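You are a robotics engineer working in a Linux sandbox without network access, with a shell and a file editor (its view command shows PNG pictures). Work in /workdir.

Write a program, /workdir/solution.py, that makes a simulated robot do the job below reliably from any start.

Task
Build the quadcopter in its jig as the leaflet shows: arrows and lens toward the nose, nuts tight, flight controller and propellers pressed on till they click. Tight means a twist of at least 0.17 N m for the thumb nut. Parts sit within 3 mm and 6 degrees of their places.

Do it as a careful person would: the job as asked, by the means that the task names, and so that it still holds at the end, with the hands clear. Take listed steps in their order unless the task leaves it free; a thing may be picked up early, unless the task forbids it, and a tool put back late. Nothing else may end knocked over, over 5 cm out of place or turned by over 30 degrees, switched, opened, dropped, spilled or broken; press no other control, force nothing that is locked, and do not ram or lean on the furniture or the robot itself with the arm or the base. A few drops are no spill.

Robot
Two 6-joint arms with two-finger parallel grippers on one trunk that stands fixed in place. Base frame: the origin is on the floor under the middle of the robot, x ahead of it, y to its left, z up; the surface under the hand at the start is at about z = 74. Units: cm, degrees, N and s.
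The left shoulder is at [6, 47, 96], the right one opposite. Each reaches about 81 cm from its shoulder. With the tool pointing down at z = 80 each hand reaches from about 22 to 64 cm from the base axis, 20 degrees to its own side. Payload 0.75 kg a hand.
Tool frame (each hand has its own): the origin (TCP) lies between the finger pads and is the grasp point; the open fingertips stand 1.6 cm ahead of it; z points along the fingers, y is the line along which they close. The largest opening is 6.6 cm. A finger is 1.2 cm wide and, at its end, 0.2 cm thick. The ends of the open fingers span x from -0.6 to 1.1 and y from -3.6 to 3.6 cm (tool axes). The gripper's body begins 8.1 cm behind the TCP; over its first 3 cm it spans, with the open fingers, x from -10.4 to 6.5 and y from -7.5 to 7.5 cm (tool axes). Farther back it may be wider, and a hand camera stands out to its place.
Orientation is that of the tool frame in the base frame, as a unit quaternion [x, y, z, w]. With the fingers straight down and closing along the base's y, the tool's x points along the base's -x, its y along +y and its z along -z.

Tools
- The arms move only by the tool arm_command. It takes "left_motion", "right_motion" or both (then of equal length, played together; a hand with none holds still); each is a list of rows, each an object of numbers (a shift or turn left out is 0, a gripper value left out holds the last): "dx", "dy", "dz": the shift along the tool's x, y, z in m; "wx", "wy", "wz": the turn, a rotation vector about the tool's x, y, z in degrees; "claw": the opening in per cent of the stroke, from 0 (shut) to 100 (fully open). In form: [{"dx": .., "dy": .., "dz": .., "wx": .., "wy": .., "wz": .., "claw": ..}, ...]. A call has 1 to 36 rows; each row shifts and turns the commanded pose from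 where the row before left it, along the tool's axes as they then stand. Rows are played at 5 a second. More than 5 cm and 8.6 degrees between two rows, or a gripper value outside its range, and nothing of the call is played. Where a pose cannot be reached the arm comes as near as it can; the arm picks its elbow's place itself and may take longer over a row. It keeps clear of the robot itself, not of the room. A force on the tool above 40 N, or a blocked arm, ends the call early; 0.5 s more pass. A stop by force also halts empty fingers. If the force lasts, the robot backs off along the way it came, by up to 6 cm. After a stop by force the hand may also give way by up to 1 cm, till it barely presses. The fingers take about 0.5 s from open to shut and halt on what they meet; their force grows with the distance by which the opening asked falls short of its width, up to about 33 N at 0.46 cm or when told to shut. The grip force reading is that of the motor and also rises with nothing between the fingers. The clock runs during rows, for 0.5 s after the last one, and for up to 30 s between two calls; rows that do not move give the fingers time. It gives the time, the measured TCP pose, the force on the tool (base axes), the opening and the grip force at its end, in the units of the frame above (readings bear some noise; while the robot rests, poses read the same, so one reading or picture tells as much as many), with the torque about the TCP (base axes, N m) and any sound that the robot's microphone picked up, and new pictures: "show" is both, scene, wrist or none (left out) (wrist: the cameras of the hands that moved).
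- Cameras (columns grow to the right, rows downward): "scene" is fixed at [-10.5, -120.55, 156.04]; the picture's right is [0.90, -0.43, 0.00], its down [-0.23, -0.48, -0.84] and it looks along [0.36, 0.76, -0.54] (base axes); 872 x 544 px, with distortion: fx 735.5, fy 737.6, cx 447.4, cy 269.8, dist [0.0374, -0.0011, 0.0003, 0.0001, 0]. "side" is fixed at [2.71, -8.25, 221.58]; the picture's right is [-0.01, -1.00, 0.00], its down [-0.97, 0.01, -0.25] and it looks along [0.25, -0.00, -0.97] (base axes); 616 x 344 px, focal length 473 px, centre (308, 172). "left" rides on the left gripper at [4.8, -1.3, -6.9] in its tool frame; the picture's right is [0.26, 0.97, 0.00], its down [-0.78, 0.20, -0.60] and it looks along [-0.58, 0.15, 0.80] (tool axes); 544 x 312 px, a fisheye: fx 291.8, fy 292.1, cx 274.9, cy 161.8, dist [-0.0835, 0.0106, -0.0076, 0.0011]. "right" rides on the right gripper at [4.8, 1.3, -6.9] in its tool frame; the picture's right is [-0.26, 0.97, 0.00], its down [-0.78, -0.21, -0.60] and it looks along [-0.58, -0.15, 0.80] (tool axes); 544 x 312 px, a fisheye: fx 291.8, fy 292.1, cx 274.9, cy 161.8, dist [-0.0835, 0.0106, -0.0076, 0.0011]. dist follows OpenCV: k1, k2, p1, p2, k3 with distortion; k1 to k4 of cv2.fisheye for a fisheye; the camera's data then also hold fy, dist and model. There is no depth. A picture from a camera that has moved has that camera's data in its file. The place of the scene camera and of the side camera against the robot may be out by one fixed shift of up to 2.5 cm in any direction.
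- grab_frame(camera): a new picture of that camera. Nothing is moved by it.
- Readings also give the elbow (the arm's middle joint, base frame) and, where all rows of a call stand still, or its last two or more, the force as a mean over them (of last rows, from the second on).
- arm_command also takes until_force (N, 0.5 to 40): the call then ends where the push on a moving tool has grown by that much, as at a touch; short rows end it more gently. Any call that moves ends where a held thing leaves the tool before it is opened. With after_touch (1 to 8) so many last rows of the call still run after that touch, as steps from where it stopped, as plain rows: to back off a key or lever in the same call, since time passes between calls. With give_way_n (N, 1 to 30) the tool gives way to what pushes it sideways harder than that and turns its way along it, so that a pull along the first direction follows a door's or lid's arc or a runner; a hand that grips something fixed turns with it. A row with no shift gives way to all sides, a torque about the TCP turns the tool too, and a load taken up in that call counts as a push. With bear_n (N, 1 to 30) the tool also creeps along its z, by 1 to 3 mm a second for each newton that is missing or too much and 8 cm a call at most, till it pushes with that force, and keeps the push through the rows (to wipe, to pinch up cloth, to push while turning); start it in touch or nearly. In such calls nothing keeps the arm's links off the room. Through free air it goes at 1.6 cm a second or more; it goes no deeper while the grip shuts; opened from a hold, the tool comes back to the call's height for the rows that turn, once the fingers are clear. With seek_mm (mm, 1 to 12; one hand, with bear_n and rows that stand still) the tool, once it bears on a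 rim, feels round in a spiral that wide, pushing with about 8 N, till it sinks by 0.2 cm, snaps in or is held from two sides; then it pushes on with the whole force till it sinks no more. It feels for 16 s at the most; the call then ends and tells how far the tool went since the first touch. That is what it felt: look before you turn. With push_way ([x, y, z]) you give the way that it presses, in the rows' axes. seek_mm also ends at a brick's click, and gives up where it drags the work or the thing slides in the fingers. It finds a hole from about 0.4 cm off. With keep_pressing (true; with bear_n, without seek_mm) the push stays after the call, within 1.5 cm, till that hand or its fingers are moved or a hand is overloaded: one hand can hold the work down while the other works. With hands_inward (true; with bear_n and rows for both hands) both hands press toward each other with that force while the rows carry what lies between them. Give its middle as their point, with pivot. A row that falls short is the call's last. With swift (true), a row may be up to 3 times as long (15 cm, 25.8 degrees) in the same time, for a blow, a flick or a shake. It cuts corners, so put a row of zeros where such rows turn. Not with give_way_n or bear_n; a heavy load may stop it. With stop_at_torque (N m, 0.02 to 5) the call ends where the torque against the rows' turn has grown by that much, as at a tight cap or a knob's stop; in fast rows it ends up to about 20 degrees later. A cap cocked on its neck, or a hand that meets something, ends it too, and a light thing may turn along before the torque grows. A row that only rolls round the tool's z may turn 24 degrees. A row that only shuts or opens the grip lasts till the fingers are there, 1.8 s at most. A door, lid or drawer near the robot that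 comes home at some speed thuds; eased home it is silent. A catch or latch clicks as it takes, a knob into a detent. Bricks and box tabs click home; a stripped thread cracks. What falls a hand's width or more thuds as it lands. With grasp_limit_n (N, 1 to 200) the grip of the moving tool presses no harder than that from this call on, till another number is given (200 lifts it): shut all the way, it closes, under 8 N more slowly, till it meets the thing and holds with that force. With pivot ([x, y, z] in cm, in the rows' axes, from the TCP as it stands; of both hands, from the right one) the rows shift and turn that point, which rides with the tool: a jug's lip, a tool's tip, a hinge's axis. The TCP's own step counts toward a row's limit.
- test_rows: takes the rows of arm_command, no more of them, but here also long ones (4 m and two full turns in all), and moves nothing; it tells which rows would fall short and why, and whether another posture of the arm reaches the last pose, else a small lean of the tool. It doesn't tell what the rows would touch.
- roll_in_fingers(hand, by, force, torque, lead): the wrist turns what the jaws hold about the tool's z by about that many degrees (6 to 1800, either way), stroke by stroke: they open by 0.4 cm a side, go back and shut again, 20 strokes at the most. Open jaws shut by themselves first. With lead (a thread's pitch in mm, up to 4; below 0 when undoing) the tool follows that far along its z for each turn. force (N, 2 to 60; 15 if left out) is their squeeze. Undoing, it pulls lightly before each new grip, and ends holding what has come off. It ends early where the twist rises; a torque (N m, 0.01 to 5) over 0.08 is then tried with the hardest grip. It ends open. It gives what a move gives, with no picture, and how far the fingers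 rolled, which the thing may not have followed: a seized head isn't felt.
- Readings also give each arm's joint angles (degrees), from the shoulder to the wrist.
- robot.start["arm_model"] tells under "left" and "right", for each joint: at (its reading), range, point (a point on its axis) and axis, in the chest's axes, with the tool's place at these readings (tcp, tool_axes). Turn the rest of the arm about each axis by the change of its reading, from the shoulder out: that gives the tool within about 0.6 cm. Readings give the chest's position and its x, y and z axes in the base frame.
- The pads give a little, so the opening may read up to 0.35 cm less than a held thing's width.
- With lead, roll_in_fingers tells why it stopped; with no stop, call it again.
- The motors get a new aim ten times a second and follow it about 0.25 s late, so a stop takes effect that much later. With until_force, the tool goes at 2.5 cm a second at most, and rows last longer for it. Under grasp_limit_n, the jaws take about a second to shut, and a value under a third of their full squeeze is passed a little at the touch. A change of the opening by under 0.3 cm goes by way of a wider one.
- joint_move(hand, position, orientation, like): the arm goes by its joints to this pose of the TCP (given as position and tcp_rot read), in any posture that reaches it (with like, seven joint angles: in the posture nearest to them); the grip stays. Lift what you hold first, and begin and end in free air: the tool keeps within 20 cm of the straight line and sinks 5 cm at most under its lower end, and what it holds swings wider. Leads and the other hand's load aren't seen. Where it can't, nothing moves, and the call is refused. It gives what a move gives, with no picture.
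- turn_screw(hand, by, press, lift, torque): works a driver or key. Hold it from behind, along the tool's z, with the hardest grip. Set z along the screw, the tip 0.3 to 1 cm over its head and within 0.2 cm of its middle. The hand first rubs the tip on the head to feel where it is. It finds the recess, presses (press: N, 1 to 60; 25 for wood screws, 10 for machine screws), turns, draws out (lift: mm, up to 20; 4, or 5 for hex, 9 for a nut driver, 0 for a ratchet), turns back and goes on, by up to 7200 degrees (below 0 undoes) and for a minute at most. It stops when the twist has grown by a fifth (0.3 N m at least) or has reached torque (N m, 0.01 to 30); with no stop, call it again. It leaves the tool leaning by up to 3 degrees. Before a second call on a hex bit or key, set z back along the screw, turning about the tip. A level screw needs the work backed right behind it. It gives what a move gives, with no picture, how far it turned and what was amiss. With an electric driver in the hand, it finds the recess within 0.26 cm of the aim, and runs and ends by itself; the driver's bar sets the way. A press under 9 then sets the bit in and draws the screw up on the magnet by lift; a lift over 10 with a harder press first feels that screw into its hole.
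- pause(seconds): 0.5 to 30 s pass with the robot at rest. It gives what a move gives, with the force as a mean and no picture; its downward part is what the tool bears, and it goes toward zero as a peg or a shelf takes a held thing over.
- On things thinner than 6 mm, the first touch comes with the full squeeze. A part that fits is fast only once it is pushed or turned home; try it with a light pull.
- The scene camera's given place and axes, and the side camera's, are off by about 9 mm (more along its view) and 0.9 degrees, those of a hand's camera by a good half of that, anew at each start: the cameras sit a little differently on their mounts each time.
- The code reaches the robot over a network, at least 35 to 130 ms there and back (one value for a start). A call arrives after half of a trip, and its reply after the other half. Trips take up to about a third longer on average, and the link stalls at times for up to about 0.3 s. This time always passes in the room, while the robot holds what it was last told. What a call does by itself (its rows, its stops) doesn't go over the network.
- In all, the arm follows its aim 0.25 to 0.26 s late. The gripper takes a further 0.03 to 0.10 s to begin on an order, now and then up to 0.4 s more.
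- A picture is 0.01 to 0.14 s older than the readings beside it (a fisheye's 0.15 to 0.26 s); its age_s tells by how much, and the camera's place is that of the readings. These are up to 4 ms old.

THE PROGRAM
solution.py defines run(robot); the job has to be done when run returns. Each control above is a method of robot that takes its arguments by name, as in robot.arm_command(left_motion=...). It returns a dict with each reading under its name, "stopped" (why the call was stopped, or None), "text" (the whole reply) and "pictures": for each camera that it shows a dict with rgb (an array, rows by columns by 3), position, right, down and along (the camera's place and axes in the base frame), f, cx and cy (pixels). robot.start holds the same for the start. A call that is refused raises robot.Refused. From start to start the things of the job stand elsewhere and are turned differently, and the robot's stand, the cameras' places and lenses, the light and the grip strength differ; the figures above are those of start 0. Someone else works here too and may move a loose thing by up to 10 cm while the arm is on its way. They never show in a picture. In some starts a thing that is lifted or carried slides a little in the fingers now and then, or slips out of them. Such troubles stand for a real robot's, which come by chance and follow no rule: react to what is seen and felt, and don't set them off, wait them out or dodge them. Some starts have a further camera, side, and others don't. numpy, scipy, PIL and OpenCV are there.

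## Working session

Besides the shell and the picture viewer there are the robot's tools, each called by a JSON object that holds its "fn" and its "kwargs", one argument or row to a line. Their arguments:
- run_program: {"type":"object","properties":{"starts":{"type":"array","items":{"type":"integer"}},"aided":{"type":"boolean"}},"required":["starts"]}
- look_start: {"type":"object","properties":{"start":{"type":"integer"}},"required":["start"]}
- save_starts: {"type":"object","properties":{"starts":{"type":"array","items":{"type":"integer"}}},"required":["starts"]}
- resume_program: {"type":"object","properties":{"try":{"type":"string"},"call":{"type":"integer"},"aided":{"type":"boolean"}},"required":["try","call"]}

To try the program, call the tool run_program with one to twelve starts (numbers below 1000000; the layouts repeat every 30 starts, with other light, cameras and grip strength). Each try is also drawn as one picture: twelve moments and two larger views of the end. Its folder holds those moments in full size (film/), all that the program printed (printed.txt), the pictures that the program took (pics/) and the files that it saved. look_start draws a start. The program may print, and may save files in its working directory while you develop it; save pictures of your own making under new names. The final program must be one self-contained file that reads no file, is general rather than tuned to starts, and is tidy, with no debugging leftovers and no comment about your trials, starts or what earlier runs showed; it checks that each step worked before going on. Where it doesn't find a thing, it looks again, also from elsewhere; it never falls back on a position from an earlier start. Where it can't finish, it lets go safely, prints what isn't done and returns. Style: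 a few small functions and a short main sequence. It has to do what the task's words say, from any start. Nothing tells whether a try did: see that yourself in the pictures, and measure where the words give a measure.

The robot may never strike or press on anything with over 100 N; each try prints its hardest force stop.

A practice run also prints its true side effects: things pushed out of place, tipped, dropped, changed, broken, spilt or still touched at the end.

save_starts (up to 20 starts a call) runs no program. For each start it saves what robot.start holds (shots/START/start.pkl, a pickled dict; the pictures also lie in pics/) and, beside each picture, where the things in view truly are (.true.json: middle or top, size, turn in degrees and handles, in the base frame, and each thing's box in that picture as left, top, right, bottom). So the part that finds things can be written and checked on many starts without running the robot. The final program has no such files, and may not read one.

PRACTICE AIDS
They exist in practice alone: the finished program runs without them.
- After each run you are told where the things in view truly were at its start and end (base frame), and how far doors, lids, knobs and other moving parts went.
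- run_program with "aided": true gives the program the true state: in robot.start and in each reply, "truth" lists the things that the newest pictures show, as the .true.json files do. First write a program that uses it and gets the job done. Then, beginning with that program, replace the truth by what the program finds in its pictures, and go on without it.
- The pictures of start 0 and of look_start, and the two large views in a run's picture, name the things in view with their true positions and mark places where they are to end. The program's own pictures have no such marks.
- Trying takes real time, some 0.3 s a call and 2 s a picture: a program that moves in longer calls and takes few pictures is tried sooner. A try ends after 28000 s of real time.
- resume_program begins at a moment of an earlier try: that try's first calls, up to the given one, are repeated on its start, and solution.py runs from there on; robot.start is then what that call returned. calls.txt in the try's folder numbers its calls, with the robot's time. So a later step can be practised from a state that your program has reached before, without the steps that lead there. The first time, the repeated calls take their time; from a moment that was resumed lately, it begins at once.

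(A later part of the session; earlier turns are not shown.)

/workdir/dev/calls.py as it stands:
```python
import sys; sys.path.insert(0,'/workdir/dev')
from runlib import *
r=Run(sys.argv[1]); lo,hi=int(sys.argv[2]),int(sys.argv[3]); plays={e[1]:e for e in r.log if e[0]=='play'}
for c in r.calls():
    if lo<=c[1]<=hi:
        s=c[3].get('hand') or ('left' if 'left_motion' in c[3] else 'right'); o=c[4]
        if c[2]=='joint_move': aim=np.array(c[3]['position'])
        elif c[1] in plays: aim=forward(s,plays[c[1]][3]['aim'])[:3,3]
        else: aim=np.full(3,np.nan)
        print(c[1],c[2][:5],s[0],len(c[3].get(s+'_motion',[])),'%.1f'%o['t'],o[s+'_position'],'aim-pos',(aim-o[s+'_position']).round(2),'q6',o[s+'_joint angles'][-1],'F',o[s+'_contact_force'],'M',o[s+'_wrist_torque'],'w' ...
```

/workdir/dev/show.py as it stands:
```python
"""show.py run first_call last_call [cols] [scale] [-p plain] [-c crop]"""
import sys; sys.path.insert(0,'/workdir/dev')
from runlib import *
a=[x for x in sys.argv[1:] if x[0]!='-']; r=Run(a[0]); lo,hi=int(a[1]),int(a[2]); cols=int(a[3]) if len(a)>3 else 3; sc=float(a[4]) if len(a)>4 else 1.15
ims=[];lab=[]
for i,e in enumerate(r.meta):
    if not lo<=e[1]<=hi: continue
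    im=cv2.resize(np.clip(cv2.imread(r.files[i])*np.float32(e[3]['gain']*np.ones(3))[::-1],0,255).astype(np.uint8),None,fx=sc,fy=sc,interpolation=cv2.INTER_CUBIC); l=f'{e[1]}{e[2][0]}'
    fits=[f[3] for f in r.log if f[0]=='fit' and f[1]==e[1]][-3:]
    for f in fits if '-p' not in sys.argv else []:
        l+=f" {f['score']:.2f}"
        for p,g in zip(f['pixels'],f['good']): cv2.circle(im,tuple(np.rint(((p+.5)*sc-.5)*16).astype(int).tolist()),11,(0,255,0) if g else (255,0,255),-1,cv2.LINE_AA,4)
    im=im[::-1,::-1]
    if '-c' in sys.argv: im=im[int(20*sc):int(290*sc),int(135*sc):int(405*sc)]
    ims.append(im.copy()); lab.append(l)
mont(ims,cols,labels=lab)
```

{"fn": "run_program", "kwargs": {
  "starts": [31,32,33,34,35,39,43,50,52,55,57,59]
}}

```text
start 31: the program ran to its end; ended at 864 s after 643 calls; force stops 7, the hardest at 40 N; side effects: none; picture: runs/026_start31/film.png
truly, at the start (base frame, cm): orange motor arm middle [60.8, 51.0, 75.8], turned 171.0 degrees; silver motor arm middle [34.5, 34.0, 76.3], turned 131.0 degrees; orange motor arm middle [50.9, 38.0, 76.3], turned 64.0 degrees; silver motor arm middle [72.5, 38.0, 75.8], turned 171.0 degrees; power board middle [41.3, -43.2, 74.8], turned -159.0 degrees; nose camera middle [39.5, -24.4, 75.4], turned -55.0 degrees; red spacer middle [42.8, -20.0, 75.3], turned -124.0 degrees; red spacer middle [43.9, -5.2, 75.3], turned 42.0 degrees; red spacer middle [58.2, -31.6, 75.3], turned 28.0 degrees; red spacer middle [52.8, -28.8, 75.3], turned 25.0 degrees; top plate middle [34.8, 9.3, 74.7], turned -80.0 degrees; orange propeller middle [61.0, 33.0, 74.9], turned 6.0 degrees; white propeller middle [63.8, 15.7, 74.9], turned -5.0 degrees; orange propeller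 middle [52.9, -1.1, 75.0], turned 106.0 degrees; white propeller middle [69.5, 45.2, 74.9], turned -88.0 degrees; flight controller middle [38.8, -11.5, 74.6], turned 57.0 degrees
truly, at the end (base frame, cm): orange motor arm middle [60.8, 51.0, 75.8], turned 171.0 degrees; silver motor arm middle [56.4, 17.4, 77.1], turned 45.0 degrees; orange motor arm middle [56.9, 38.1, 75.9], turned 76.0 degrees; silver motor arm middle [72.5, 38.0, 75.8], turned 171.0 degrees; power board middle [41.3, -43.2, 74.8], turned -159.0 degrees; nose camera middle [39.5, -24.4, 75.4], turned -55.0 degrees; red spacer middle [43.9, -5.2, 75.3], turned 42.0 degrees; red spacer middle [58.2, -31.6, 75.3], turned 28.0 degrees; top plate middle [34.8, 9.3, 74.7], turned -80.0 degrees; orange propeller middle [61.0, 33.0, 74.9], turned 6.0 degrees; white propeller middle [34.2, 22.1, 75.0], turned 177.0 degrees; orange propeller middle [52.9, -1.1, 75.0], turned 106.0 degrees; white propeller middle [69.5, 45.2, 74.9], turned -88.0 degrees; flight controller middle [38.8, -11.5, 74.6], turned 57.0 degrees; thumb nut middle [34.6, -32.4, 74.8], turned 16.0 degrees; thumb nut middle [46.5, -9.1, 74.8], turned 146.0 degrees
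[162]   STOPPED 162 arm_command stopped in row 3 (left hand): the held thing left the tool; the commanded pose is no; [162] a white propeller slipped out; [236] a orange arm is not where it was; [266]   STOPPED 266 arm_command stopped in row 1 (left hand): the force on the tool passed its limit at 40 N (the re; [266] stopped in row 1 (left hand): the force on the tool passed its limit at 40 N (the readings are f; [285] a orange arm was missed; [318]   STOPPED 318 arm_command stopped in row 1 (left hand): the force on the tool passed its limit at 40 N (the re; [318] stopped in row 1 (left hand): the force on the tool passed its limit at 40 N (the readings are f; [439]   STOPPED 439 arm_command stopped in row 1 (left hand): the force on the tool passed its limit at 40 N (the re; [439] stopped in row 1 (left hand): the force on the tool passed its limit at 40 N (the readings are f; [457]   STOPPED 457 arm_command stopped in row 1 (left hand): the force on the tool passed its limit at 40 N (the re; [457] stopped in row 1 (left hand): the force on the tool passed its limit at 40 N (the readings are f; [476] a orange arm was missed; [506]   STOPPED 506 arm_command stopped in row 1 (left hand): the force on the tool passed its limit at 40 N (the re | filled 1 cpu 140 rss 347

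start 32: the program ran to its end; ended at 2877 s after 2177 calls; force stops 0; side effects: none; picture: runs/026_start32/film.png
truly, at the start (base frame, cm): orange motor arm middle [50.2, 40.7, 75.8], turned 161.0 degrees; silver motor arm middle [59.9, 44.9, 75.8], turned -91.0 degrees; orange motor arm middle [41.9, 20.9, 76.2], turned 174.0 degrees; silver motor arm middle [41.4, 50.6, 75.8], turned 13.0 degrees; power board middle [35.1, 6.3, 74.8], turned -122.0 degrees; nose camera middle [31.5, -16.1, 75.4], turned -174.0 degrees; red spacer middle [55.2, -18.6, 75.8], turned 155.0 degrees; red spacer middle [66.4, -5.6, 75.3], turned 5.0 degrees; red spacer middle [46.7, -27.4, 75.3], turned 118.0 degrees; red spacer middle [40.8, -25.3, 75.3], turned 101.0 degrees; top plate middle [32.4, -28.2, 74.7], turned -102.0 degrees; orange propeller middle [65.4, 18.5, 75.0], turned 44.0 degrees; white propeller middle [61.5, -39.6, 74.9], turned -71.0 degrees; orange propeller middle [66.1, -20.6, 74.9], turned 179.0 degrees; white propeller middle [68.4, 44.7, 74.9], turned 152.0 degrees; flight controller middle [72.4, -20.2, 74.6], turned 93.0 degrees
truly, at the end (base frame, cm): orange motor arm middle [45.6, 17.4, 77.1], turned 135.0 degrees; silver motor arm middle [56.4, 17.3, 77.1], turned 45.0 degrees; orange motor arm middle [56.4, 6.6, 77.1], turned -45.0 degrees; silver motor arm middle [45.5, 6.6, 77.1], turned -136.0 degrees; power board middle [51.9, 12.0, 77.4], turned -90.0 degrees; nose camera middle [45.3, 12.0, 77.5], turned -91.0 degrees; red spacer middle [53.6, 14.6, 78.1], turned 169.0 degrees; red spacer middle [48.5, 14.6, 78.1], turned 22.0 degrees; red spacer middle [53.6, 9.4, 78.1], turned 113.0 degrees; red spacer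 middle [48.4, 9.4, 78.1], turned 5.0 degrees; top plate middle [51.0, 12.0, 80.1], turned 179.0 degrees; orange propeller middle [42.0, 20.9, 79.5], turned 135.0 degrees; white propeller middle [41.9, 3.1, 79.5], turned -61.0 degrees; orange propeller middle [59.9, 3.0, 79.4], turned 136.0 degrees; white propeller middle [60.0, 20.9, 79.5], turned 45.0 degrees; flight controller middle [51.0, 12.0, 78.3], turned -91.0 degrees
[214] a orange propeller is not where it was; [688] the spacer needs another grip; [691] no way was found to bring a spacer to its place; [691] no way was found to bring a spacer to its place; [691] no way was found to bring a spacer to its place; [1041]   STOPPED 1041 joint_move stopped (left hand): the held thing left the tool; the commanded pose is now the mea; [1041] stopped (left hand): the held thing left the tool; the commanded pose is now the measured one; [1634] a orange propeller is not where it was; [2033] no orange propeller is to be seen | filled 20 cpu 302 rss 355

start 33: the program ran to its end; ended at 2436 s after 1980 calls; force stops 1, the hardest at 40 N; side effects: none; picture: runs/026_start33/film.png
truly, at the start (base frame, cm): orange motor arm middle [43.5, 44.3, 75.8], turned -164.0 degrees; silver motor arm middle [31.9, 10.3, 76.2], turned 110.0 degrees; orange motor arm middle [27.2, 29.5, 75.8], turned -93.0 degrees; silver motor arm middle [48.5, 28.4, 76.3], turned 90.0 degrees; power board middle [24.9, -8.8, 74.8], turned 120.0 degrees; nose camera middle [45.3, -27.9, 75.4], turned -104.0 degrees; red spacer middle [55.5, -42.5, 75.3], turned 74.0 degrees; red spacer middle [26.9, -23.3, 75.3], turned 98.0 degrees; red spacer middle [28.6, -0.3, 75.3], turned -35.0 degrees; red spacer middle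 [48.2, -18.0, 75.8], turned -6.0 degrees; top plate middle [34.6, -27.8, 74.7], turned 55.0 degrees; orange propeller middle [57.7, 25.8, 74.9], turned 15.0 degrees; white propeller middle [48.8, -45.0, 74.9], turned 11.0 degrees; orange propeller middle [60.8, -30.2, 74.9], turned -48.0 degrees; white propeller middle [44.0, 16.5, 74.9], turned -112.0 degrees; flight controller middle [49.8, -12.4, 74.6], turned 128.0 degrees
truly, at the end (base frame, cm): orange motor arm middle [47.2, 8.1, 78.0], turned 55.0 degrees; silver motor arm middle [48.8, -2.7, 78.0], turned -37.0 degrees; orange motor arm middle [38.2, -4.2, 78.0], turned -127.0 degrees; silver motor arm middle [36.7, 6.6, 78.0], turned 142.0 degrees; power board middle [42.9, 1.0, 78.3], turned -172.0 degrees; nose camera middle [41.9, 7.5, 78.4], turned -171.0 degrees; red spacer middle [39.8, 4.1, 79.0], turned 15.0 degrees; red spacer middle [45.7, -0.3, 79.0], turned -123.0 degrees; red spacer middle [44.9, 4.8, 79.0], turned -1.0 degrees; red spacer middle [40.6, -1.1, 79.0], turned -58.0 degrees; top plate middle [42.7, 1.8, 81.0], turned 98.0 degrees; orange propeller middle [57.7, 25.8, 74.9], turned 15.0 degrees; white propeller middle [48.8, -45.0, 74.9], turned 11.0 degrees; orange propeller middle [60.8, -30.2, 74.9], turned -48.0 degrees; white propeller middle [44.0, 16.5, 74.9], turned -112.0 degrees; flight controller middle [42.7, 1.9, 79.3], turned -171.0 degrees
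solution.py:1088: RuntimeWarning: Mean of empty slice.
  way = view.T[:3, 3] - corners.mean(0)
  ret = um.true_divide(
solution.py:1089: RuntimeWarning: Mean of empty slice.
  return view.sees(view.pixels(corners)).mean() ** 2 * unit(way)[2] / norm(way)
  ret = ret.dtype.type(ret / rcount)
[287]   STOPPED 287 arm_command stopped in row 8 (right hand): the held thing left the tool; the commanded pose is n; [287] a silver arm slipped out; [351] a power board is not where it was; [1082] the nut does not go on; [1084]   STOPPED 1084 arm_command stopped in row 4 (right hand): the force on the tool passed its limit at 40 N (the ; [1084] stopped in row 4 (right hand): the force on the tool passed its limit at 40 N (the readings are ; [1270] the nut does not go on; [1283] a nut is not where it was put; [1403] a nut is not under the fingers; [1433] a nut is not under the fingers; [1460] a nut is not under the fingers; [1493] a nut is not between the fingers; [1778] the nut does not go on; [1964] the nut does not go on | filled 13 cpu 200 rss 278

start 34: the program ran to its end; ended at 1144 s after 871 calls; force stops 0; side effects: none; picture: runs/026_start34/film.png
truly, at the start (base frame, cm): orange motor arm middle [64.7, 43.5, 75.8], turned -4.0 degrees; silver motor arm middle [56.0, 15.8, 76.2], turned 100.0 degrees; orange motor arm middle [47.7, 22.0, 76.2], turned 77.0 degrees; silver motor arm middle [30.9, 41.9, 75.8], turned -113.0 degrees; power board middle [32.6, -8.1, 74.8], turned 8.0 degrees; nose camera middle [53.3, -8.6, 75.4], turned -150.0 degrees; red spacer middle [56.9, -14.0, 75.3], turned -179.0 degrees; red spacer middle [31.1, -33.9, 75.3], turned -14.0 degrees; red spacer middle [54.6, -43.5, 75.3], turned 107.0 degrees;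 red spacer middle [56.4, -39.2, 75.3], turned -42.0 degrees; top plate middle [36.7, -24.9, 74.7], turned 155.0 degrees; orange propeller middle [30.5, 17.4, 74.9], turned 29.0 degrees; white propeller middle [68.3, -28.0, 74.9], turned 170.0 degrees; orange propeller middle [56.6, -22.3, 74.9], turned 40.0 degrees; white propeller middle [51.1, 39.4, 74.9], turned -171.0 degrees; flight controller middle [28.8, 0.8, 74.6], turned 113.0 degrees
truly, at the end (base frame, cm): orange motor arm middle [51.4, 1.6, 77.1], turned -45.0 degrees; silver motor arm middle [51.4, 12.4, 77.1], turned 45.0 degrees; orange motor arm middle [40.6, 12.4, 77.1], turned 135.0 degrees; silver motor arm middle [40.6, 1.6, 77.1], turned -135.0 degrees; power board middle [46.9, 7.0, 77.4], turned -90.0 degrees; nose camera middle [40.2, 7.0, 77.5], turned -90.0 degrees; red spacer middle [43.4, 4.4, 78.1], turned -147.0 degrees; red spacer middle [43.4, 9.6, 78.1], turned -67.0 degrees; red spacer middle [48.6, 9.6, 78.1], turned 108.0 degrees; red spacer middle [48.6, 4.4, 78.1], turned -25.0 degrees; top plate middle [46.0, 7.1, 80.1], turned 90.0 degrees; orange propeller middle [30.5, 17.4, 74.9], turned 29.0 degrees; white propeller middle [68.3, -28.0, 74.9], turned 170.0 degrees; orange propeller middle [56.6, -22.3, 74.9], turned 40.0 degrees; white propeller middle [51.1, 39.4, 74.9], turned -171.0 degrees; flight controller middle [46.0, 7.0, 78.4], turned -91.0 degrees
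solution.py:1088: RuntimeWarning: Mean of empty slice.
  way = view.T[:3, 3] - corners.mean(0)
  ret = um.true_divide(
solution.py:1089: RuntimeWarning: Mean of empty slice.
  return view.sees(view.pixels(corners)).mean() ** 2 * unit(way)[2] / norm(way)
  ret = ret.dtype.type(ret / rcount)
[222] a silver arm slipped out; [223]   STOPPED 223 joint_move stopped (left hand): the held thing left the tool; the commanded pose is now the meas; [223] stopped (left hand): the held thing left the tool; the commanded pose is now the measured one; [437]   STOPPED 437 arm_command stopped in row 8 (left hand): the held thing left the tool; the commanded pose is no; [437] a orange arm slipped out; [604] a pose is out of reach; [831] it found no way there; nothing moved; [840] it found no way there; nothing moved; [849] it found no way there; nothing moved; [858] it found no way there; nothing moved; [858] it found no way there; nothing moved; [858] it found no way there; nothing moved; [858] it found no way there; nothing moved; [858] it found no way there; nothing moved | filled 12 cpu 157 rss 274

start 35: the program ran to its end; ended at 3680 s after 2889 calls; force stops 0; side effects: none; picture: runs/026_start35/film.png
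truly, at the start (base frame, cm): orange motor arm middle [29.1, 19.9, 75.8], turned -68.0 degrees; silver motor arm middle [37.0, 33.6, 76.3], turned 88.0 degrees; orange motor arm middle [44.8, 29.1, 76.3], turned -118.0 degrees; silver motor arm middle [36.8, 48.8, 75.8], turned -161.0 degrees; power board middle [35.8, -19.3, 74.8], turned 174.0 degrees; nose camera middle [65.3, -5.4, 75.4], turned 168.0 degrees; red spacer middle [62.6, 19.2, 75.3], turned 148.0 degrees; red spacer middle [60.0, -17.5, 75.3], turned 100.0 degrees; red spacer middle [27.8, -7.6, 75.3], turned 39.0 degrees; red spacer middle [59.6, -29.3, 75.3], turned 84.0 degrees; top plate middle [34.1, -32.5, 74.7], turned 63.0 degrees; orange propeller middle [52.9, 25.2, 74.9], turned -2.0 degrees; white propeller middle [71.6, -22.5, 74.9], turned -37.0 degrees; orange propeller middle [41.1, -7.2, 74.9], turned 77.0 degrees; white propeller middle [63.1, 31.3, 74.9], turned 151.0 degrees; flight controller middle [31.6, 3.4, 74.6], turned -124.0 degrees
truly, at the end (base frame, cm): orange motor arm middle [28.2, 16.6, 75.1], turned 126.0 degrees; silver motor arm middle [40.6, 1.6, 77.1], turned -135.0 degrees; orange motor arm middle [51.4, 1.6, 77.1], turned -45.0 degrees; silver motor arm middle [51.4, 12.4, 77.1], turned 45.0 degrees; power board middle [35.8, -19.3, 74.8], turned 174.0 degrees; nose camera middle [65.3, -5.4, 75.4], turned 168.0 degrees; red spacer middle [62.6, 19.2, 75.3], turned 148.0 degrees; red spacer middle [60.0, -17.5, 75.3], turned 100.0 degrees; red spacer middle [27.8, -7.6, 75.3], turned 39.0 degrees; red spacer middle [59.6, -29.3, 75.3], turned 84.0 degrees; top plate middle [34.1, -32.5, 74.7], turned 63.0 degrees; orange propeller middle [52.9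, 25.2, 74.9], turned -2.0 degrees; white propeller middle [71.6, -22.5, 74.9], turned -37.0 degrees; orange propeller middle [41.1, -7.2, 74.9], turned 77.0 degrees; white propeller middle [63.1, 31.3, 74.9], turned 151.0 degrees; flight controller middle [31.6, 3.4, 74.6], turned -124.0 degrees
[410] the orange arm does not go on; [604] the orange arm does not go on; [796] the orange arm does not go on; [991] the orange arm does not go on; [1120] a orange arm was missed; [1148] a orange arm was missed; [1400] no orange arm is to be seen; [1501] no orange arm is to be seen; [1661] no orange arm is to be seen; [1848] no orange arm is to be seen; [2011] no orange arm is to be seen; [2150] no orange arm is to be seen; [2310] no orange arm is to be seen; [2506] no orange arm is to be seen | filled 3 cpu 563 rss 301

start 39: the program ran to its end; ended at 3827 s after 2768 calls; force stops 0; side effects: none; picture: runs/026_start39/film.png
truly, at the start (base frame, cm): orange motor arm middle [54.1, 27.4, 76.3], turned -70.0 degrees; silver motor arm middle [31.1, 31.8, 75.8], turned 90.0 degrees; orange motor arm middle [41.9, 18.7, 76.2], turned 106.0 degrees; silver motor arm middle [43.1, 46.4, 75.8], turned -139.0 degrees; power board middle [45.4, -22.7, 74.8], turned -112.0 degrees; nose camera middle [52.6, -6.5, 75.4], turned 176.0 degrees; red spacer middle [44.6, -8.8, 75.3], turned 42.0 degrees; red spacer middle [46.2, -14.5, 75.3], turned -135.0 degrees; red spacer middle [48.1, -8.0, 75.3], turned -38.0 degrees; red spacer middle [62.2, -10.3, 75.3], turned 27.0 degrees; top plate middle [65.8, -36.0, 74.7], turned -6.0 degrees; orange propeller middle [66.7, 37.0, 74.9], turned 106.0 degrees; white propeller middle [57.9, -25.0, 74.9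], turned 169.0 degrees; orange propeller middle [36.6, -9.2, 74.9], turned 50.0 degrees; white propeller middle [58.2, 50.5, 74.9], turned 153.0 degrees; flight controller middle [34.7, -29.7, 74.6], turned -47.0 degrees
truly, at the end (base frame, cm): orange motor arm middle [56.4, 1.6, 77.1], turned -45.0 degrees; silver motor arm middle [45.5, 1.7, 77.1], turned -137.0 degrees; orange motor arm middle [45.5, 12.3, 77.1], turned 137.0 degrees; silver motor arm middle [56.4, 12.4, 77.1], turned 45.0 degrees; power board middle [51.9, 7.0, 77.4], turned -90.0 degrees; nose camera middle [45.3, 7.0, 77.5], turned -90.0 degrees; red spacer middle [53.6, 9.6, 78.1], turned 130.0 degrees; red spacer middle [48.4, 4.4, 78.1], turned -99.0 degrees; red spacer middle [53.6, 4.4, 78.1], turned -46.0 degrees; red spacer middle [48.4, 9.6, 78.1], turned 69.0 degrees; top plate middle [51.0, 7.0, 80.1], turned 89.0 degrees; orange propeller middle [66.7, 37.0, 74.9], turned 106.0 degrees; white propeller middle [57.9, -25.0, 74.9], turned 169.0 degrees; orange propeller middle [36.6, -9.2, 74.9], turned 50.0 degrees; white propeller middle [58.2, 50.5, 74.9], turned 153.0 degrees; flight controller middle [51.0, 7.0, 78.4], turned -90.0 degrees
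[377] a silver arm slipped out; [378]   STOPPED 378 joint_move stopped (right hand): the held thing left the tool; the commanded pose is now the mea; [378] stopped (right hand): the held thing left the tool; the commanded pose is now the measured one; [403] the silver arm needs another grip; [435] the silver arm needs another grip; [1001] a nut is not where it was; [1029] a nut is not where it was; [1059] a nut is not under the fingers; [1084] a nut is not where it was; [1213] a nut is not under the fingers; [1243] a nut is not under the fingers; [1268] a nut is not where it was; [1351] a nut has come off its post; [2270] no nut is to be seen | filled 15 cpu 385 rss 281

start 43: the program ran to its end; ended at 2472 s after 2027 calls; force stops 0; side effects: none; picture: runs/026_start43/film.png
truly, at the start (base frame, cm): orange motor arm middle [35.5, 18.4, 76.3], turned 90.0 degrees; silver motor arm middle [45.8, 18.5, 75.8], turned 2.0 degrees; orange motor arm middle [43.4, 4.7, 76.2], turned 153.0 degrees; silver motor arm middle [58.2, 19.9, 75.8], turned -71.0 degrees; power board middle [42.4, -33.4, 74.8], turned 97.0 degrees; nose camera middle [35.5, -5.1, 75.4], turned -49.0 degrees; red spacer middle [60.7, -32.0, 75.3], turned -7.0 degrees; red spacer middle [40.4, -26.3, 75.3], turned -28.0 degrees; red spacer middle [62.2, -24.6, 75.3], turned 127.0 degrees; red spacer middle [47.4, -54.5, 75.3], turned 68.0 degrees; top plate middle [37.1, -60.8, 74.7], turned -61.0 degrees; orange propeller middle [60.7, 5.4, 74.9], turned 90.0 degrees; white propeller middle [59.9, -45.8, 74.9], turned 6.0 degrees; orange propeller middle [76.1, -32.2, 74.9], turned -2.0 degrees; white propeller middle [66.5, 29.2, 74.9], turned -169.0 degrees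; flight controller middle [65.6, -12.4, 74.6], turned -144.0 degrees
truly, at the end (base frame, cm): orange motor arm middle [56.3, -13.5, 77.1], turned -46.0 degrees; silver motor arm middle [56.4, -2.6, 77.1], turned 45.0 degrees; orange motor arm middle [45.5, -2.7, 77.1], turned 136.0 degrees; silver motor arm middle [45.6, -13.3, 77.1], turned -136.0 degrees; power board middle [51.9, -8.0, 77.4], turned -90.0 degrees; nose camera middle [45.3, -8.0, 77.5], turned -90.0 degrees; red spacer middle [48.4, -5.4, 78.1], turned -164.0 degrees; red spacer middle [53.6, -10.6, 78.1], turned 155.0 degrees; red spacer middle [53.6, -5.4, 78.1], turned -128.0 degrees; red spacer middle [48.4, -10.6, 78.1], turned 82.0 degrees; top plate middle [51.0, -8.0, 80.1], turned 90.0 degrees; orange propeller middle [41.9, 0.8, 79.5], turned 137.0 degrees; white propeller middle [41.9, -16.8, 79.5], turned -136.0 degrees; orange propeller middle [59.8, -17.1, 79.5], turned -46.0 degrees; white propeller middle [59.9, 1.0, 79.4], turned -135.0 degrees; flight controller middle [51.0, -8.0, 78.4], turned -90.0 degrees
[163] a orange propeller is not under the fingers; [1894] the white propeller does not go on | filled 20 cpu 210 rss 350

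start 50: the program ran to its end; ended at 2641 s after 2046 calls; force stops 0; side effects: none; picture: runs/026_start50/film.png
truly, at the start (base frame, cm): orange motor arm middle [32.6, 5.4, 75.8], turned 92.0 degrees; silver motor arm middle [47.9, 32.9, 75.8], turned -97.0 degrees; orange motor arm middle [32.9, 30.5, 75.8], turned -110.0 degrees; silver motor arm middle [50.2, 17.7, 76.3], turned -18.0 degrees; power board middle [28.5, -25.2, 74.8], turned -151.0 degrees; nose camera middle [66.3, -37.7, 75.4], turned 103.0 degrees; red spacer middle [45.6, -26.8, 75.3], turned 169.0 degrees; red spacer middle [40.6, -45.9, 75.3], turned -150.0 degrees; red spacer middle [29.5, -6.6, 75.3], turned 129.0 degrees; red spacer middle [55.8, -20.7, 75.3], turned 89.0 degrees; top plate middle [34.6, -36.2, 74.7], turned -174.0 degrees; orange propeller middle [63.4, 24.9, 74.9], turned -173.0 degrees; white propeller middle [54.5, -33.8, 74.9], turned 27.0 degrees; orange propeller middle [49.1, -15.9, 75.0], turned 156.0 degrees; white propeller middle [47.1, 10.3, 74.9], turned 92.0 degrees; flight controller middle [38.0, -22.7, 74.6], turned -157.0 degrees
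truly, at the end (base frame, cm): orange motor arm middle [51.5, -8.4, 77.1], turned -44.0 degrees; silver motor arm middle [40.5, -8.4, 77.1], turned -135.0 degrees; orange motor arm middle [40.5, 2.2, 77.1], turned 137.0 degrees; silver motor arm middle [51.3, 2.4, 77.1], turned 46.0 degrees; power board middle [46.9, -3.0, 77.4], turned -90.0 degrees; nose camera middle [40.2, -3.0, 77.5], turned -90.0 degrees; red spacer middle [48.6, -0.4, 78.1], turned -33.0 degrees; red spacer middle [43.4, -0.4, 78.1], turned 117.0 degrees; red spacer middle [43.4, -5.6, 78.1], turned 142.0 degrees; red spacer middle [48.6, -5.6, 78.1], turned -93.0 degrees; top plate middle [46.0, -3.0, 80.1], turned 0.0 degrees; orange propeller middle [36.8, 5.7, 79.5], turned 137.0 degrees; white propeller middle [37.0, -12.0, 79.5], turned -135.0 degrees; orange propeller middle [55.1, -11.9, 79.5], turned 136.0 degrees; white propeller middle [54.9, 6.0, 79.5], turned 45.0 degrees; flight controller middle [46.0, -3.0, 78.4], turned -90.0 degrees
[238] no silver arm is to be seen; [361] a orange arm was missed; [402] a orange arm was missed | filled 20 cpu 246 rss 268

start 52: the program ran to its end; ended at 2978 s after 2502 calls; force stops 0; side effects: none; picture: runs/026_start52/film.png
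truly, at the start (base frame, cm): orange motor arm middle [32.9, 27.8, 76.3], turned 132.0 degrees; silver motor arm middle [60.1, 14.7, 75.8], turned -29.0 degrees; orange motor arm middle [60.4, 24.1, 75.8], turned -163.0 degrees; silver motor arm middle [44.6, 40.2, 75.8], turned -22.0 degrees; power board middle [33.6, -10.1, 74.8], turned 107.0 degrees; nose camera middle [36.0, -45.8, 75.4], turned 99.0 degrees; red spacer middle [42.9, 17.8, 75.3], turned 169.0 degrees; red spacer middle [64.2, 5.7, 75.3], turned 55.0 degrees; red spacer middle [53.5, -29.5, 75.8], turned 80.0 degrees; red spacer middle [61.3, -41.6, 75.3], turned -180.0 degrees; top plate middle [40.0, -26.4, 74.7], turned 11.0 degrees; orange propeller middle [67.8, 36.6, 74.9], turned 109.0 degrees; white propeller middle [51.2, -20.4, 74.9], turned -175.0 degrees; orange propeller middle [62.6, -30.4, 74.9], turned 167.0 degrees; white propeller middle [35.7, 11.6, 74.9], turned -154.0 degrees; flight controller middle [39.7, -37.3, 74.6], turned 162.0 degrees
truly, at the end (base frame, cm): orange motor arm middle [45.5, 7.3, 77.1], turned 137.0 degrees; silver motor arm middle [56.3, 7.4, 77.1], turned 45.0 degrees; orange motor arm middle [56.3, -3.5, 77.1], turned -46.0 degrees; silver motor arm middle [45.5, -3.3, 77.1], turned -136.0 degrees; power board middle [51.9, 2.0, 77.4], turned -90.0 degrees; nose camera middle [45.3, 2.1, 77.5], turned -90.0 degrees; red spacer middle [48.4, 4.6, 78.1], turned 94.0 degrees; red spacer middle [53.6, 4.6, 78.1], turned -98.0 degrees; red spacer middle [48.4, -0.6, 78.1], turned -71.0 degrees; top plate middle [51.0, 2.0, 80.1], turned -180.0 degrees; orange propeller middle [68.7, 11.7, 74.9], turned 112.0 degrees; white propeller middle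 [41.9, -6.8, 79.5], turned 45.0 degrees; orange propeller middle [59.9, -7.1, 79.5], turned 135.0 degrees; white propeller middle [59.9, 11.0, 79.5], turned -135.0 degrees; thumb nut middle [53.6, 4.6, 80.5], turned 91.0 degrees; thumb nut middle [48.4, -0.6, 80.5], turned -47.0 degrees
[618] the flight controller does not go on; [2313] the white propeller does not go on | filled 20 cpu 238 rss 349

start 55: the program ran to its end; ended at 2279 s after 1840 calls; force stops 0; side effects: none; picture: runs/026_start55/film.png
truly, at the start (base frame, cm): orange motor arm middle [30.0, 39.2, 75.8], turned -81.0 degrees; silver motor arm middle [45.9, 34.1, 75.8], turned -133.0 degrees; orange motor arm middle [36.2, 8.4, 76.2], turned 101.0 degrees; silver motor arm middle [60.3, 25.4, 75.8], turned -119.0 degrees; power board middle [31.5, -18.8, 74.8], turned 155.0 degrees; nose camera middle [60.7, -39.9, 75.4], turned -13.0 degrees; red spacer middle [45.2, -41.8, 75.3], turned 46.0 degrees; red spacer middle [28.2, -7.7, 75.3], turned 177.0 degrees; red spacer middle [46.9, -52.5, 75.3], turned -167.0 degrees; red spacer middle [26.9, -50.2, 75.3], turned 73.0 degrees; top plate middle [40.8, -29.9, 74.7], turned -88.0 degrees; orange propeller middle [52.3, 12.1, 74.9], turned -69.0 degrees; white propeller middle [73.7, -29.3, 74.9], turned -31.0 degrees; orange propeller middle [42.8, -48.3, 74.9], turned 92.0 degrees; white propeller middle [62.6, 2.0, 74.9], turned 178.0 degrees; flight controller middle [60.4, -14.1, 74.6], turned 78.0 degrees
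truly, at the end (base frame, cm): orange motor arm middle [51.3, -8.5, 77.1], turned -46.0 degrees; silver motor arm middle [51.4, 2.3, 77.1], turned 45.0 degrees; orange motor arm middle [40.6, 2.3, 77.1], turned 136.0 degrees; silver motor arm middle [40.5, -8.3, 77.1], turned -137.0 degrees; power board middle [46.9, -3.0, 77.4], turned -90.0 degrees; nose camera middle [40.3, -3.0, 77.5], turned -91.0 degrees; red spacer middle [48.6, -5.7, 78.1], turned -135.0 degrees; red spacer middle [43.4, -0.4, 78.1], turned 86.0 degrees; red spacer middle [43.4, -5.6, 78.1], turned -148.0 degrees; red spacer middle [48.6, -0.5, 78.1], turned -80.0 degrees; top plate middle [46.0, -3.0, 80.1], turned -1.0 degrees; orange propeller middle [36.9, 5.9, 79.5], turned -44.0 degrees; white propeller middle [36.8, -11.7, 79.5], turned -136.0 degrees; orange propeller middle [54.8, -12.2, 79.6], turned 134.0 degrees; white propeller middle [55.0, 5.9, 79.5], turned 45.0 degrees; flight controller middle [46.0, -3.0, 78.4], turned -90.0 degrees
[162] it found no way there; nothing moved; [176] a orange propeller is not where it was | filled 20 cpu 206 rss 352

start 57: the program ran to its end; ended at 2791 s after 2231 calls; force stops 0; side effects: none; picture: runs/026_start57/film.png
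truly, at the start (base frame, cm): orange motor arm middle [33.1, 28.8, 75.8], turned 73.0 degrees; silver motor arm middle [41.0, 24.3, 76.3], turned 86.0 degrees; orange motor arm middle [49.9, 36.0, 75.8], turned -11.0 degrees; silver motor arm middle [63.8, 6.3, 76.2], turned 72.0 degrees; power board middle [35.3, -18.0, 74.8], turned -165.0 degrees; nose camera middle [65.2, -42.6, 75.4], turned -37.0 degrees; red spacer middle [34.7, -25.5, 75.3], turned 161.0 degrees; red spacer middle [41.5, -43.0, 75.3], turned -94.0 degrees; red spacer middle [41.5, -31.2, 75.3], turned -90.0 degrees; red spacer middle [46.1, -27.6, 75.3], turned -179.0 degrees; top plate middle [47.1, -19.7, 74.7], turned 152.0 degrees; orange propeller middle [60.2, 27.0, 74.9], turned -107.0 degrees; white propeller middle [45.1, -48.6, 74.9], turned -4.0 degrees; orange propeller middle [57.2, -36.5, 74.9], turned -97.0 degrees; white propeller middle [49.6, 11.2, 74.9], turned -76.0 degrees; flight controller middle [38.5, -52.5, 74.6], turned 132.0 degrees
truly, at the end (base frame, cm): orange motor arm middle [45.5, 2.3, 77.1], turned 137.0 degrees; silver motor arm middle [45.5, -8.4, 77.1], turned -136.0 degrees; orange motor arm middle [56.3, -8.5, 77.1], turned -46.0 degrees; silver motor arm middle [56.4, 2.4, 77.1], turned 44.0 degrees; power board middle [51.9, -3.0, 77.4], turned -91.0 degrees; nose camera middle [45.3, -3.0, 77.5], turned -90.0 degrees; red spacer middle [53.6, -5.6, 78.1], turned 67.0 degrees; red spacer middle [48.4, -0.4, 78.1], turned -172.0 degrees; red spacer middle [53.6, -0.5, 78.1], turned 117.0 degrees; red spacer middle [48.4, -5.6, 78.1], turned -163.0 degrees; top plate middle [51.0, -3.0, 80.1], turned 90.0 degrees; orange propeller middle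 [41.8, 5.8, 79.6], turned 129.0 degrees; white propeller middle [41.9, -11.9, 79.4], turned -135.0 degrees; orange propeller middle [59.8, -12.1, 79.5], turned -46.0 degrees; white propeller middle [60.0, 5.9, 79.6], turned 45.0 degrees; flight controller middle [51.0, -3.0, 78.3], turned -91.0 degrees
[365] no silver arm is to be seen | filled 20 cpu 255 rss 292

start 59: the program ran to its end; ended at 2544 s after 2018 calls; force stops 0; side effects: none; picture: runs/026_start59/film.png
truly, at the start (base frame, cm): orange motor arm middle [35.2, 24.6, 76.3], turned 101.0 degrees; silver motor arm middle [45.2, 44.6, 75.8], turned -96.0 degrees; orange motor arm middle [43.5, 8.8, 76.2], turned 61.0 degrees; silver motor arm middle [42.4, 24.7, 76.3], turned 100.0 degrees; power board middle [32.9, -23.4, 74.8], turned 112.0 degrees; nose camera middle [31.3, -7.7, 75.4], turned -61.0 degrees; red spacer middle [35.3, -15.7, 75.3], turned -100.0 degrees; red spacer middle [27.1, -35.3, 75.3], turned 159.0 degrees; red spacer middle [44.7, -43.5, 75.3], turned -42.0 degrees; red spacer middle [33.1, -38.9, 75.3], turned -178.0 degrees; top plate middle [36.1, -49.2, 74.7], turned 178.0 degrees; orange propeller middle [55.4, 16.7, 74.9], turned 178.0 degrees; white propeller middle [59.0, -28.8, 74.9], turned -157.0 degrees; orange propeller middle [70.2, -36.9, 74.9], turned 31.0 degrees; white propeller middle [67.2, 26.5, 74.9], turned -144.0 degrees; flight controller middle [62.8, -3.1, 74.6], turned -133.0 degrees
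truly, at the end (base frame, cm): orange motor arm middle [51.3, -8.4, 77.1], turned -46.0 degrees; silver motor arm middle [40.5, -8.3, 77.1], turned -136.0 degrees; orange motor arm middle [40.5, 2.3, 77.1], turned 137.0 degrees; silver motor arm middle [51.3, 2.5, 77.1], turned 46.0 degrees; power board middle [46.9, -3.0, 77.4], turned -90.0 degrees; nose camera middle [40.3, -2.9, 77.5], turned -90.0 degrees; red spacer middle [48.6, -0.4, 78.1], turned -71.0 degrees; red spacer middle [48.6, -5.6, 78.1], turned -50.0 degrees; red spacer middle [43.4, -5.6, 78.1], turned -25.0 degrees; red spacer middle [43.4, -0.4, 78.1], turned 93.0 degrees; top plate middle [46.0, -3.0, 80.1], turned 90.0 degrees; orange propeller middle [36.8, 5.8, 79.5], turned 137.0 degrees; white propeller middle [36.9, -11.8, 79.5], turned 44.0 degrees; orange propeller middle [54.9, -12.0, 79.5], turned -45.0 degrees; white propeller middle [54.8, 6.1, 79.5], turned -134.0 degrees; flight controller middle [46.0, -3.0, 78.4], turned -89.0 degrees
[227] it found no way there; nothing moved; [234] it found no way there; nothing moved; [241] it found no way there; nothing moved; [248] it found no way there; nothing moved | filled 20 cpu 250 rss 350
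```

```bash
cd /workdir && grep -v "lower\|miss \[" runs/026_start31/trace.txt | cut -c1-190 | sed -n 3,75p
```

```text
   found [('white propeller', 0.75, [69.0, 45.7, 75.1]), ('top plate', 0.66, [34.7, 9.5, 74.7]), ('flight controller', 0.64, [38.8, -11.2, 74.6]), ('orange propeller', 0.6, [60.7, 33.2, 74.7
[144] t=221 ready 0
  relay white propeller [64.  16.3] 12.7 left 21 [ 36.  -2.  74.   0.   0. 135.]
    see white propeller 0.93 228 [-0.36  0.41 -0.13 -0.09  5.92 -1.3 ]
    see white propeller 0.91 270 [ 0.04 -0.07 -0.25  1.04 -0.22  0.15]
    see white propeller 0.83 294 [ 0.03 -0.04 -0.18  0.56 -0.46  0.1 ]
    opening 1.5 held [-0.01 -0.08 -0.38  0.57 -0.4  -0.01]
    load [0.48, 0.89] 179 [ 0.04  0.03  0.02 -0.69 -0.08  1.06]
  STOPPED 162 arm_command stopped in row 3 (left hand): the held thing left the tool; the commanded pose is now the measured one
Trying again: a white propeller slipped out
[162] t=266 MISHAP a white propeller slipped out
   found [('white propeller', 0.4, [68.2, 10.9, 75.2])] missing []
[180] t=285 ready 0
  relay white propeller [68.2 10.9] 23.8 left 41 [34. 22. 74.  0.  0. 90.]
    see white propeller 0.61 213 [-0.02  0.04  0.07 -0.87 -0.22  1.01]
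    see white propeller 0.72 204 [-0.09  0.05  0.09  0.61  0.26 -0.12]
    see white propeller 0.43 296 [ 0.11 -0.05 -0.06 -0.13 -0.16  0.05]
    opening 1.39 held [ 0.2  -0.05 -0.01 -0.35 -0.57  0.14]
    load [0.11, 0.13, 0.43] 171 [ 0.16 -0.25 -0.74  6.42 -7.62 -3.32]
    load [0.19, 0.29, 0.29] 232 [-0. -0. -0. -0. -0.  0.]
    see white propeller 0.4 200 [0.15 0.04 0.06 0.22 3.39 2.22]
[200] t=315 ready 0
  mount silver arm [36.9 30.8] 1.4 left 0 [ 2.6  2.6  2.1  0.   0.  45. ]
    see silver arm 0.75 251 [ 0.27 -0.23 -0.32 -3.25 -2.39  1.41]
    see silver arm 0.64 399 [ 0.02 -0.01  0.04 -0.8  -1.99 -0.39]
    see silver arm 0.53 484 [-0.07 -0.01 -0.15  2.78  1.32 -0.33]
    opening 1.34 held [-0.2  -0.03 -0.05  2.86  1.66 -0.16]
    load [0.54, 0.62] 317 [-0.02  0.01  0.01 -0.9  -0.24 -0.5 ]
[211] t=329 picked silver arm
    load [0.55, 0.67] 307 [ 0.03 -0.03 -0.13 -0.71  1.59 -0.13]
    jig 0.82 587 [-0.02 -0.05  0.   -0.04 -0.01  0.17]
    load [0.67, 0.66] 295 [ 0.  0. -0. -0.  0. -0.]
    jig 0.82 607 [ 0.01 -0.06 -0.01 -0.1  -0.02  0.16]
    load [0.64, 0.64] 297 [ 0. -0. -0. -0. -0. -0.]
    jig 0.82 605 [ 0.01 -0.06  0.02 -0.11 -0.05  0.14]
   mouth lies deeper by 0.01
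   attempt 0 offset [ 0.1 -0.1] depth 4.21
    jig 0.8 679 [ 0.05 -0.07  0.    0.03  0.03  0.07]
   check silver arm 0.67 184 [-0.04 -0.01  0.03 -0.56 -0.03  0.34]
[233] t=351 ready 1
  mount orange arm [48.8 34.7] 0.9 left 0 [ -2.6   2.6   2.1   0.    0.  135. ]
    see orange arm 0.04 297 [-0.  0.  0. -0.  0. -0.]
Trying again: a orange arm is not where it was
[236] t=355 MISHAP a orange arm is not where it was
   found [('orange arm', 0.38, [56.7, 38.5, 75.7])] missing []
[251] t=372 ready 1
  mount orange arm [56.2 34.7] 1.8 left 0 [ -2.6   2.6   2.1   0.    0.  135. ]
    see orange arm 0.82 268 [ 0.02 -0.03  0.2  -1.22 -0.24 -0.22]
    see orange arm 0.68 408 [-0.04 -0.   -0.1   0.95  0.45  0.12]
    see orange arm 0.65 437 [-0.   -0.06 -0.07  0.03  0.15 -0.11]
  STOPPED 266 arm_command stopped in row 1 (left hand): the force on the tool passed its limit at 40 N (the readings are from after the stop); the commanded pose is now the mea
Trying again: stopped in row 1 (left hand): the force on the tool passed its limit at 40 N (the readings are from after the stop); the commanded pose is now the measured one
[266] t=387 MISHAP stopped in row 1 (left hand): the force on the tool passed its limit at 40 N (the readings are from after the stop); the commanded pose is now the measured one
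[269] t=391 ready 1
  mount orange arm [56.3 34.6] 2.5 left 7 [  2.6  -2.6   2.1   0.    0.  -45. ]
    see orange arm 0.5 605 [ 0.03  0.58  0.27  0.55 -0.2  -2.82]
    see orange arm 0.57 750 [ 0.04  0.03 -0.07 -0.3  -0.34 -0.18]
    see orange arm 0.55 764 [ 0.   -0.05 -0.03 -0.08 -0.22 -0.11]
    opening 0.0 held [ 0.04  0.05 -0.78  0.52 -0.21  0.15]
Trying again: a orange arm was missed
[285] t=407 MISHAP a orange arm was missed
   found [('orange arm', 0.4, [56.4, 38.6, 75.9])] missing []
[303] t=427 ready 1
  mount orange arm [55.7 34.8] 1.2 left 0 [ -2.6   2.6   2.1   0.    0.  135. ]
    see orange arm 0.85 280 [ 0.01 -0.07  0.2  -2.2  -0.9  -0.37]
    see orange arm 0.75 400 [-0.    0.01 -0.08 -1.4   0.54  0.16]
    see orange arm 0.62 442 [-0.04 -0.06 -0.13  1.47  1.23 -0.12]
  STOPPED 318 arm_command stopped in row 1 (left hand): the force on the tool passed its limit at 40 N (the readings are from after the stop); the commanded pose is now the mea
Trying again: stopped in row 1 (left hand): the force on the tool passed its limit at 40 N (the readings are from after the stop); the commanded pose is now the measured one
[318] t=444 MISHAP stopped in row 1 (left hand): the force on the tool passed its limit at 40 N (the readings are from after the stop); the commanded pose is now the measured one
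    rejected white propeller 0.59 [69.1 45.6 75.1]
   found [('flight controller', 0.79, [38.9, -11.3, 74.6]), ('white propeller', 0.74, [69.1, 45.6, 75.0]), ('orange propeller', 0.71, [60.8, 33.4, 75.0]), ('top plate', 0.64, [34.7, 9.4, 74.
[422] t=576 ready 1
```

```bash
cd /workdir && python3 dev/calls.py 026_start31 254 285 | cut -c1-170; python3 dev/show.py 026_start31 251 285 3 0.9
```

```text
254 arm_c l 1 377.2 [56.29, 33.2, 81.98] aim-pos [ 0.48 -0.3   0.92] q6 -79.4 F [-4.4, 1.7, 1.5] M [0.06, 0.04, -0.02] w 6.6  
255 arm_c l 4 378.7 [56.44, 33.91, 78.21] aim-pos [0.32 0.11 0.56] q6 -79.1 F [-0.2, -0.2, 2.4] M [-0.01, 0.01, -0.03] w 3.09  
256 arm_c l 1 379.4 [56.4, 33.92, 78.11] aim-pos [0.36 0.1  0.66] q6 -79.1 F [-2.5, 0.1, 2.8] M [-0.03, -0.01, -0.03] w 3.09  
257 joint l 0 380.3 [56.29, 33.84, 77.03] aim-pos [0.82 0.01 0.84] q6 -79.1 F [-9.1, 3.4, 3.6] M [0.01, -0.08, 0.06] w 3.11  
258 joint l 0 381.1 [56.4, 33.82, 76.98] aim-pos [ 0.8   0.02 -0.01] q6 -79.1 F [-14.5, 4.6, 14.5] M [0.0, 0.26, 0.03] w 3.22  
259 joint l 0 381.9 [56.39, 33.82, 76.98] aim-pos [0.43 0.16 0.27] q6 -79.1 F [-4.8, -0.5, 12.1] M [0.02, 0.22, 0.07] w 3.2  
260 joint l 0 382.6 [56.41, 33.82, 76.97] aim-pos [ 0.42  0.17 -0.62] q6 -79.1 F [-7.8, 0.9, 18.0] M [0.11, 0.71, 0.12] w 3.24  
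261 joint l 0 383.4 [56.38, 33.82, 76.98] aim-pos [0.46 0.16 0.27] q6 -79.1 F [-5.2, 0.1, 11.9] M [0.03, 0.23, 0.07] w 3.19  
262 joint l 0 384.2 [56.41, 33.82, 76.97] aim-pos [ 0.45  0.18 -0.62] q6 -79.2 F [-6.4, 0.7, 19.0] M [0.12, 0.74, 0.09] w 3.24  
263 joint l 0 385.0 [56.36, 33.82, 76.99] aim-pos [0.72 0.13 0.43] q6 -79.3 F [-11.7, 2.6, 8.9] M [0.01, 0.09, 0.05] w 3.16  
264 joint l 0 385.8 [56.43, 33.81, 76.97] aim-pos [ 0.45  0.19 -0.62] q6 -79.3 F [-12.0, 2.4, 18.2] M [0.04, 0.52, -0.07] w 3.26  
265 arm_c l 1 386.5 [56.43, 33.81, 76.96] aim-pos [ 0.45  0.19 -0.61] q6 -79.3 F [-10.6, 1.7, 20.1] M [0.04, 0.6, -0.07] w 3.26  
266 arm_c l 2 387.4 [56.08, 33.93, 76.6] aim-pos [nan nan nan] q6 -79.3 F [2.2, -0.6, -2.1] M [-0.07, -0.09, 0.01] w 1.36  stopped in row 1 (left hand): the force on the 
267 joint l 0 388.2 [56.05, 33.92, 76.67] aim-pos [ 0.72 -0.2   1.31] q6 -79.3 F [-5.0, 1.6, 0.1] M [0.03, -0.11, 0.04] w 1.39  
268 arm_c l 2 389.2 [56.34, 33.87, 76.74] aim-pos [ 0.43 -0.15  1.24] q6 -79.3 F [4.5, -1.8, -0.7] M [0.01, 0.08, 0.02] w 2.05  
269 arm_c l 6 390.9 [56.34, 33.98, 81.58] aim-pos [ 0.94 -0.12  2.5 ] q6 -79.8 F [0.4, 0.1, -3.7] M [-0.01, -0.09, 0.05] w 2.09  
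270 arm_c l 10 393.8 [56.33, 32.91, 82.14] aim-pos [ 0.51 -0.36  0.89] q6 105.6 F [-4.8, 1.5, 1.5] M [-0.01, 0.06, -0.01] w 6.58  
271 joint l 0 394.6 [56.35, 32.93, 82.15] aim-pos [ 0.49 -0.38  0.88] q6 105.9 F [-6.0, 3.4, 0.8] M [-0.07, -0.03, -0.06] w 6.58  
272 arm_c l 1 395.3 [56.36, 32.92, 82.15] aim-pos [ 0.48 -0.37  0.88] q6 105.9 F [-5.6, 3.1, 0.6] M [-0.04, -0.01, -0.09] w 6.58  
273 arm_c l 4 396.8 [56.21, 34.24, 78.58] aim-pos [0.22 0.17 0.47] q6 103.5 F [1.9, -0.4, 2.5] M [0.03, 0.04, 0.09] w 3.08  
274 arm_c l 1 397.6 [56.2, 34.28, 78.53] aim-pos [0.23 0.13 0.52] q6 103.4 F [1.6, -0.7, 1.9] M [0.08, 0.04, 0.07] w 3.08  
275 joint l 0 398.5 [56.15, 34.29, 77.41] aim-pos [ 0.14 -0.34  0.47] q6 104.0 F [1.9, -0.2, 1.2] M [0.02, 0.09, -0.02] w 3.08  
276 joint l 0 399.2 [56.18, 34.29, 77.23] aim-pos [ 0.11 -0.35 -0.25] q6 104.2 F [-4.0, 0.5, 11.1] M [0.03, 0.39, -0.01] w 3.15  
277 joint l 0 400.0 [56.14, 34.29, 77.24] aim-pos [ 0.25 -0.48  1.05] q6 104.2 F [2.5, -0.4, 2.7] M [-0.02, 0.01, -0.04] w 3.07  
278 joint l 0 400.8 [56.19, 34.29, 77.22] aim-pos [ 0.01 -0.43 -0.56] q6 104.3 F [-7.3, 3.6, 14.8] M [0.05, 0.39, -0.05] w 3.15  
279 joint l 0 401.6 [56.1, 34.22, 77.26] aim-pos [ 0.45 -0.52  1.74] q6 104.3 F [9.3, -1.6, -2.2] M [0.09, 0.08, 0.0] w 3.08  
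280 joint l 0 402.4 [56.11, 34.14, 77.23] aim-pos [ 0.05 -0.26 -0.56] q6 104.5 F [-5.3, 1.8, 14.4] M [0.01, 0.47, -0.01] w 3.15  
281 joint l 0 403.2 [56.05, 34.15, 77.26] aim-pos [0.33 0.19 1.02] q6 104.2 F [6.7, -2.4, 2.2] M [-0.02, 0.12, 0.12] w 3.06  
282 joint l 0 404.1 [56.1, 34.15, 77.24] aim-pos [ 0.15  0.27 -0.57] q6 104.3 F [-4.0, 0.4, 14.8] M [-0.01, 0.5, 0.0] w 3.15  
283 arm_c l 1 404.8 [56.12, 34.12, 77.24] aim-pos [ 0.13  0.3  -0.57] q6 104.3 F [-3.0, -1.4, 17.0] M [0.0, 0.61, -0.02] w 3.16  
284 arm_c l 2 406.1 [55.37, 34.32, 77.12] aim-pos [ 0.88  0.1  -0.45] q6 104.3 F [-15.9, 3.4, 21.8] M [-0.02, 0.42, 0.04] w 0.0  
285 arm_c l 2 407.2 [56.58, 33.93, 77.27] aim-pos [-0.33  0.49 -0.6 ] q6 104.8 F [0.6, -0.2, 10.0] M [0.01, 0.24, 0.04] w 3.34  
```

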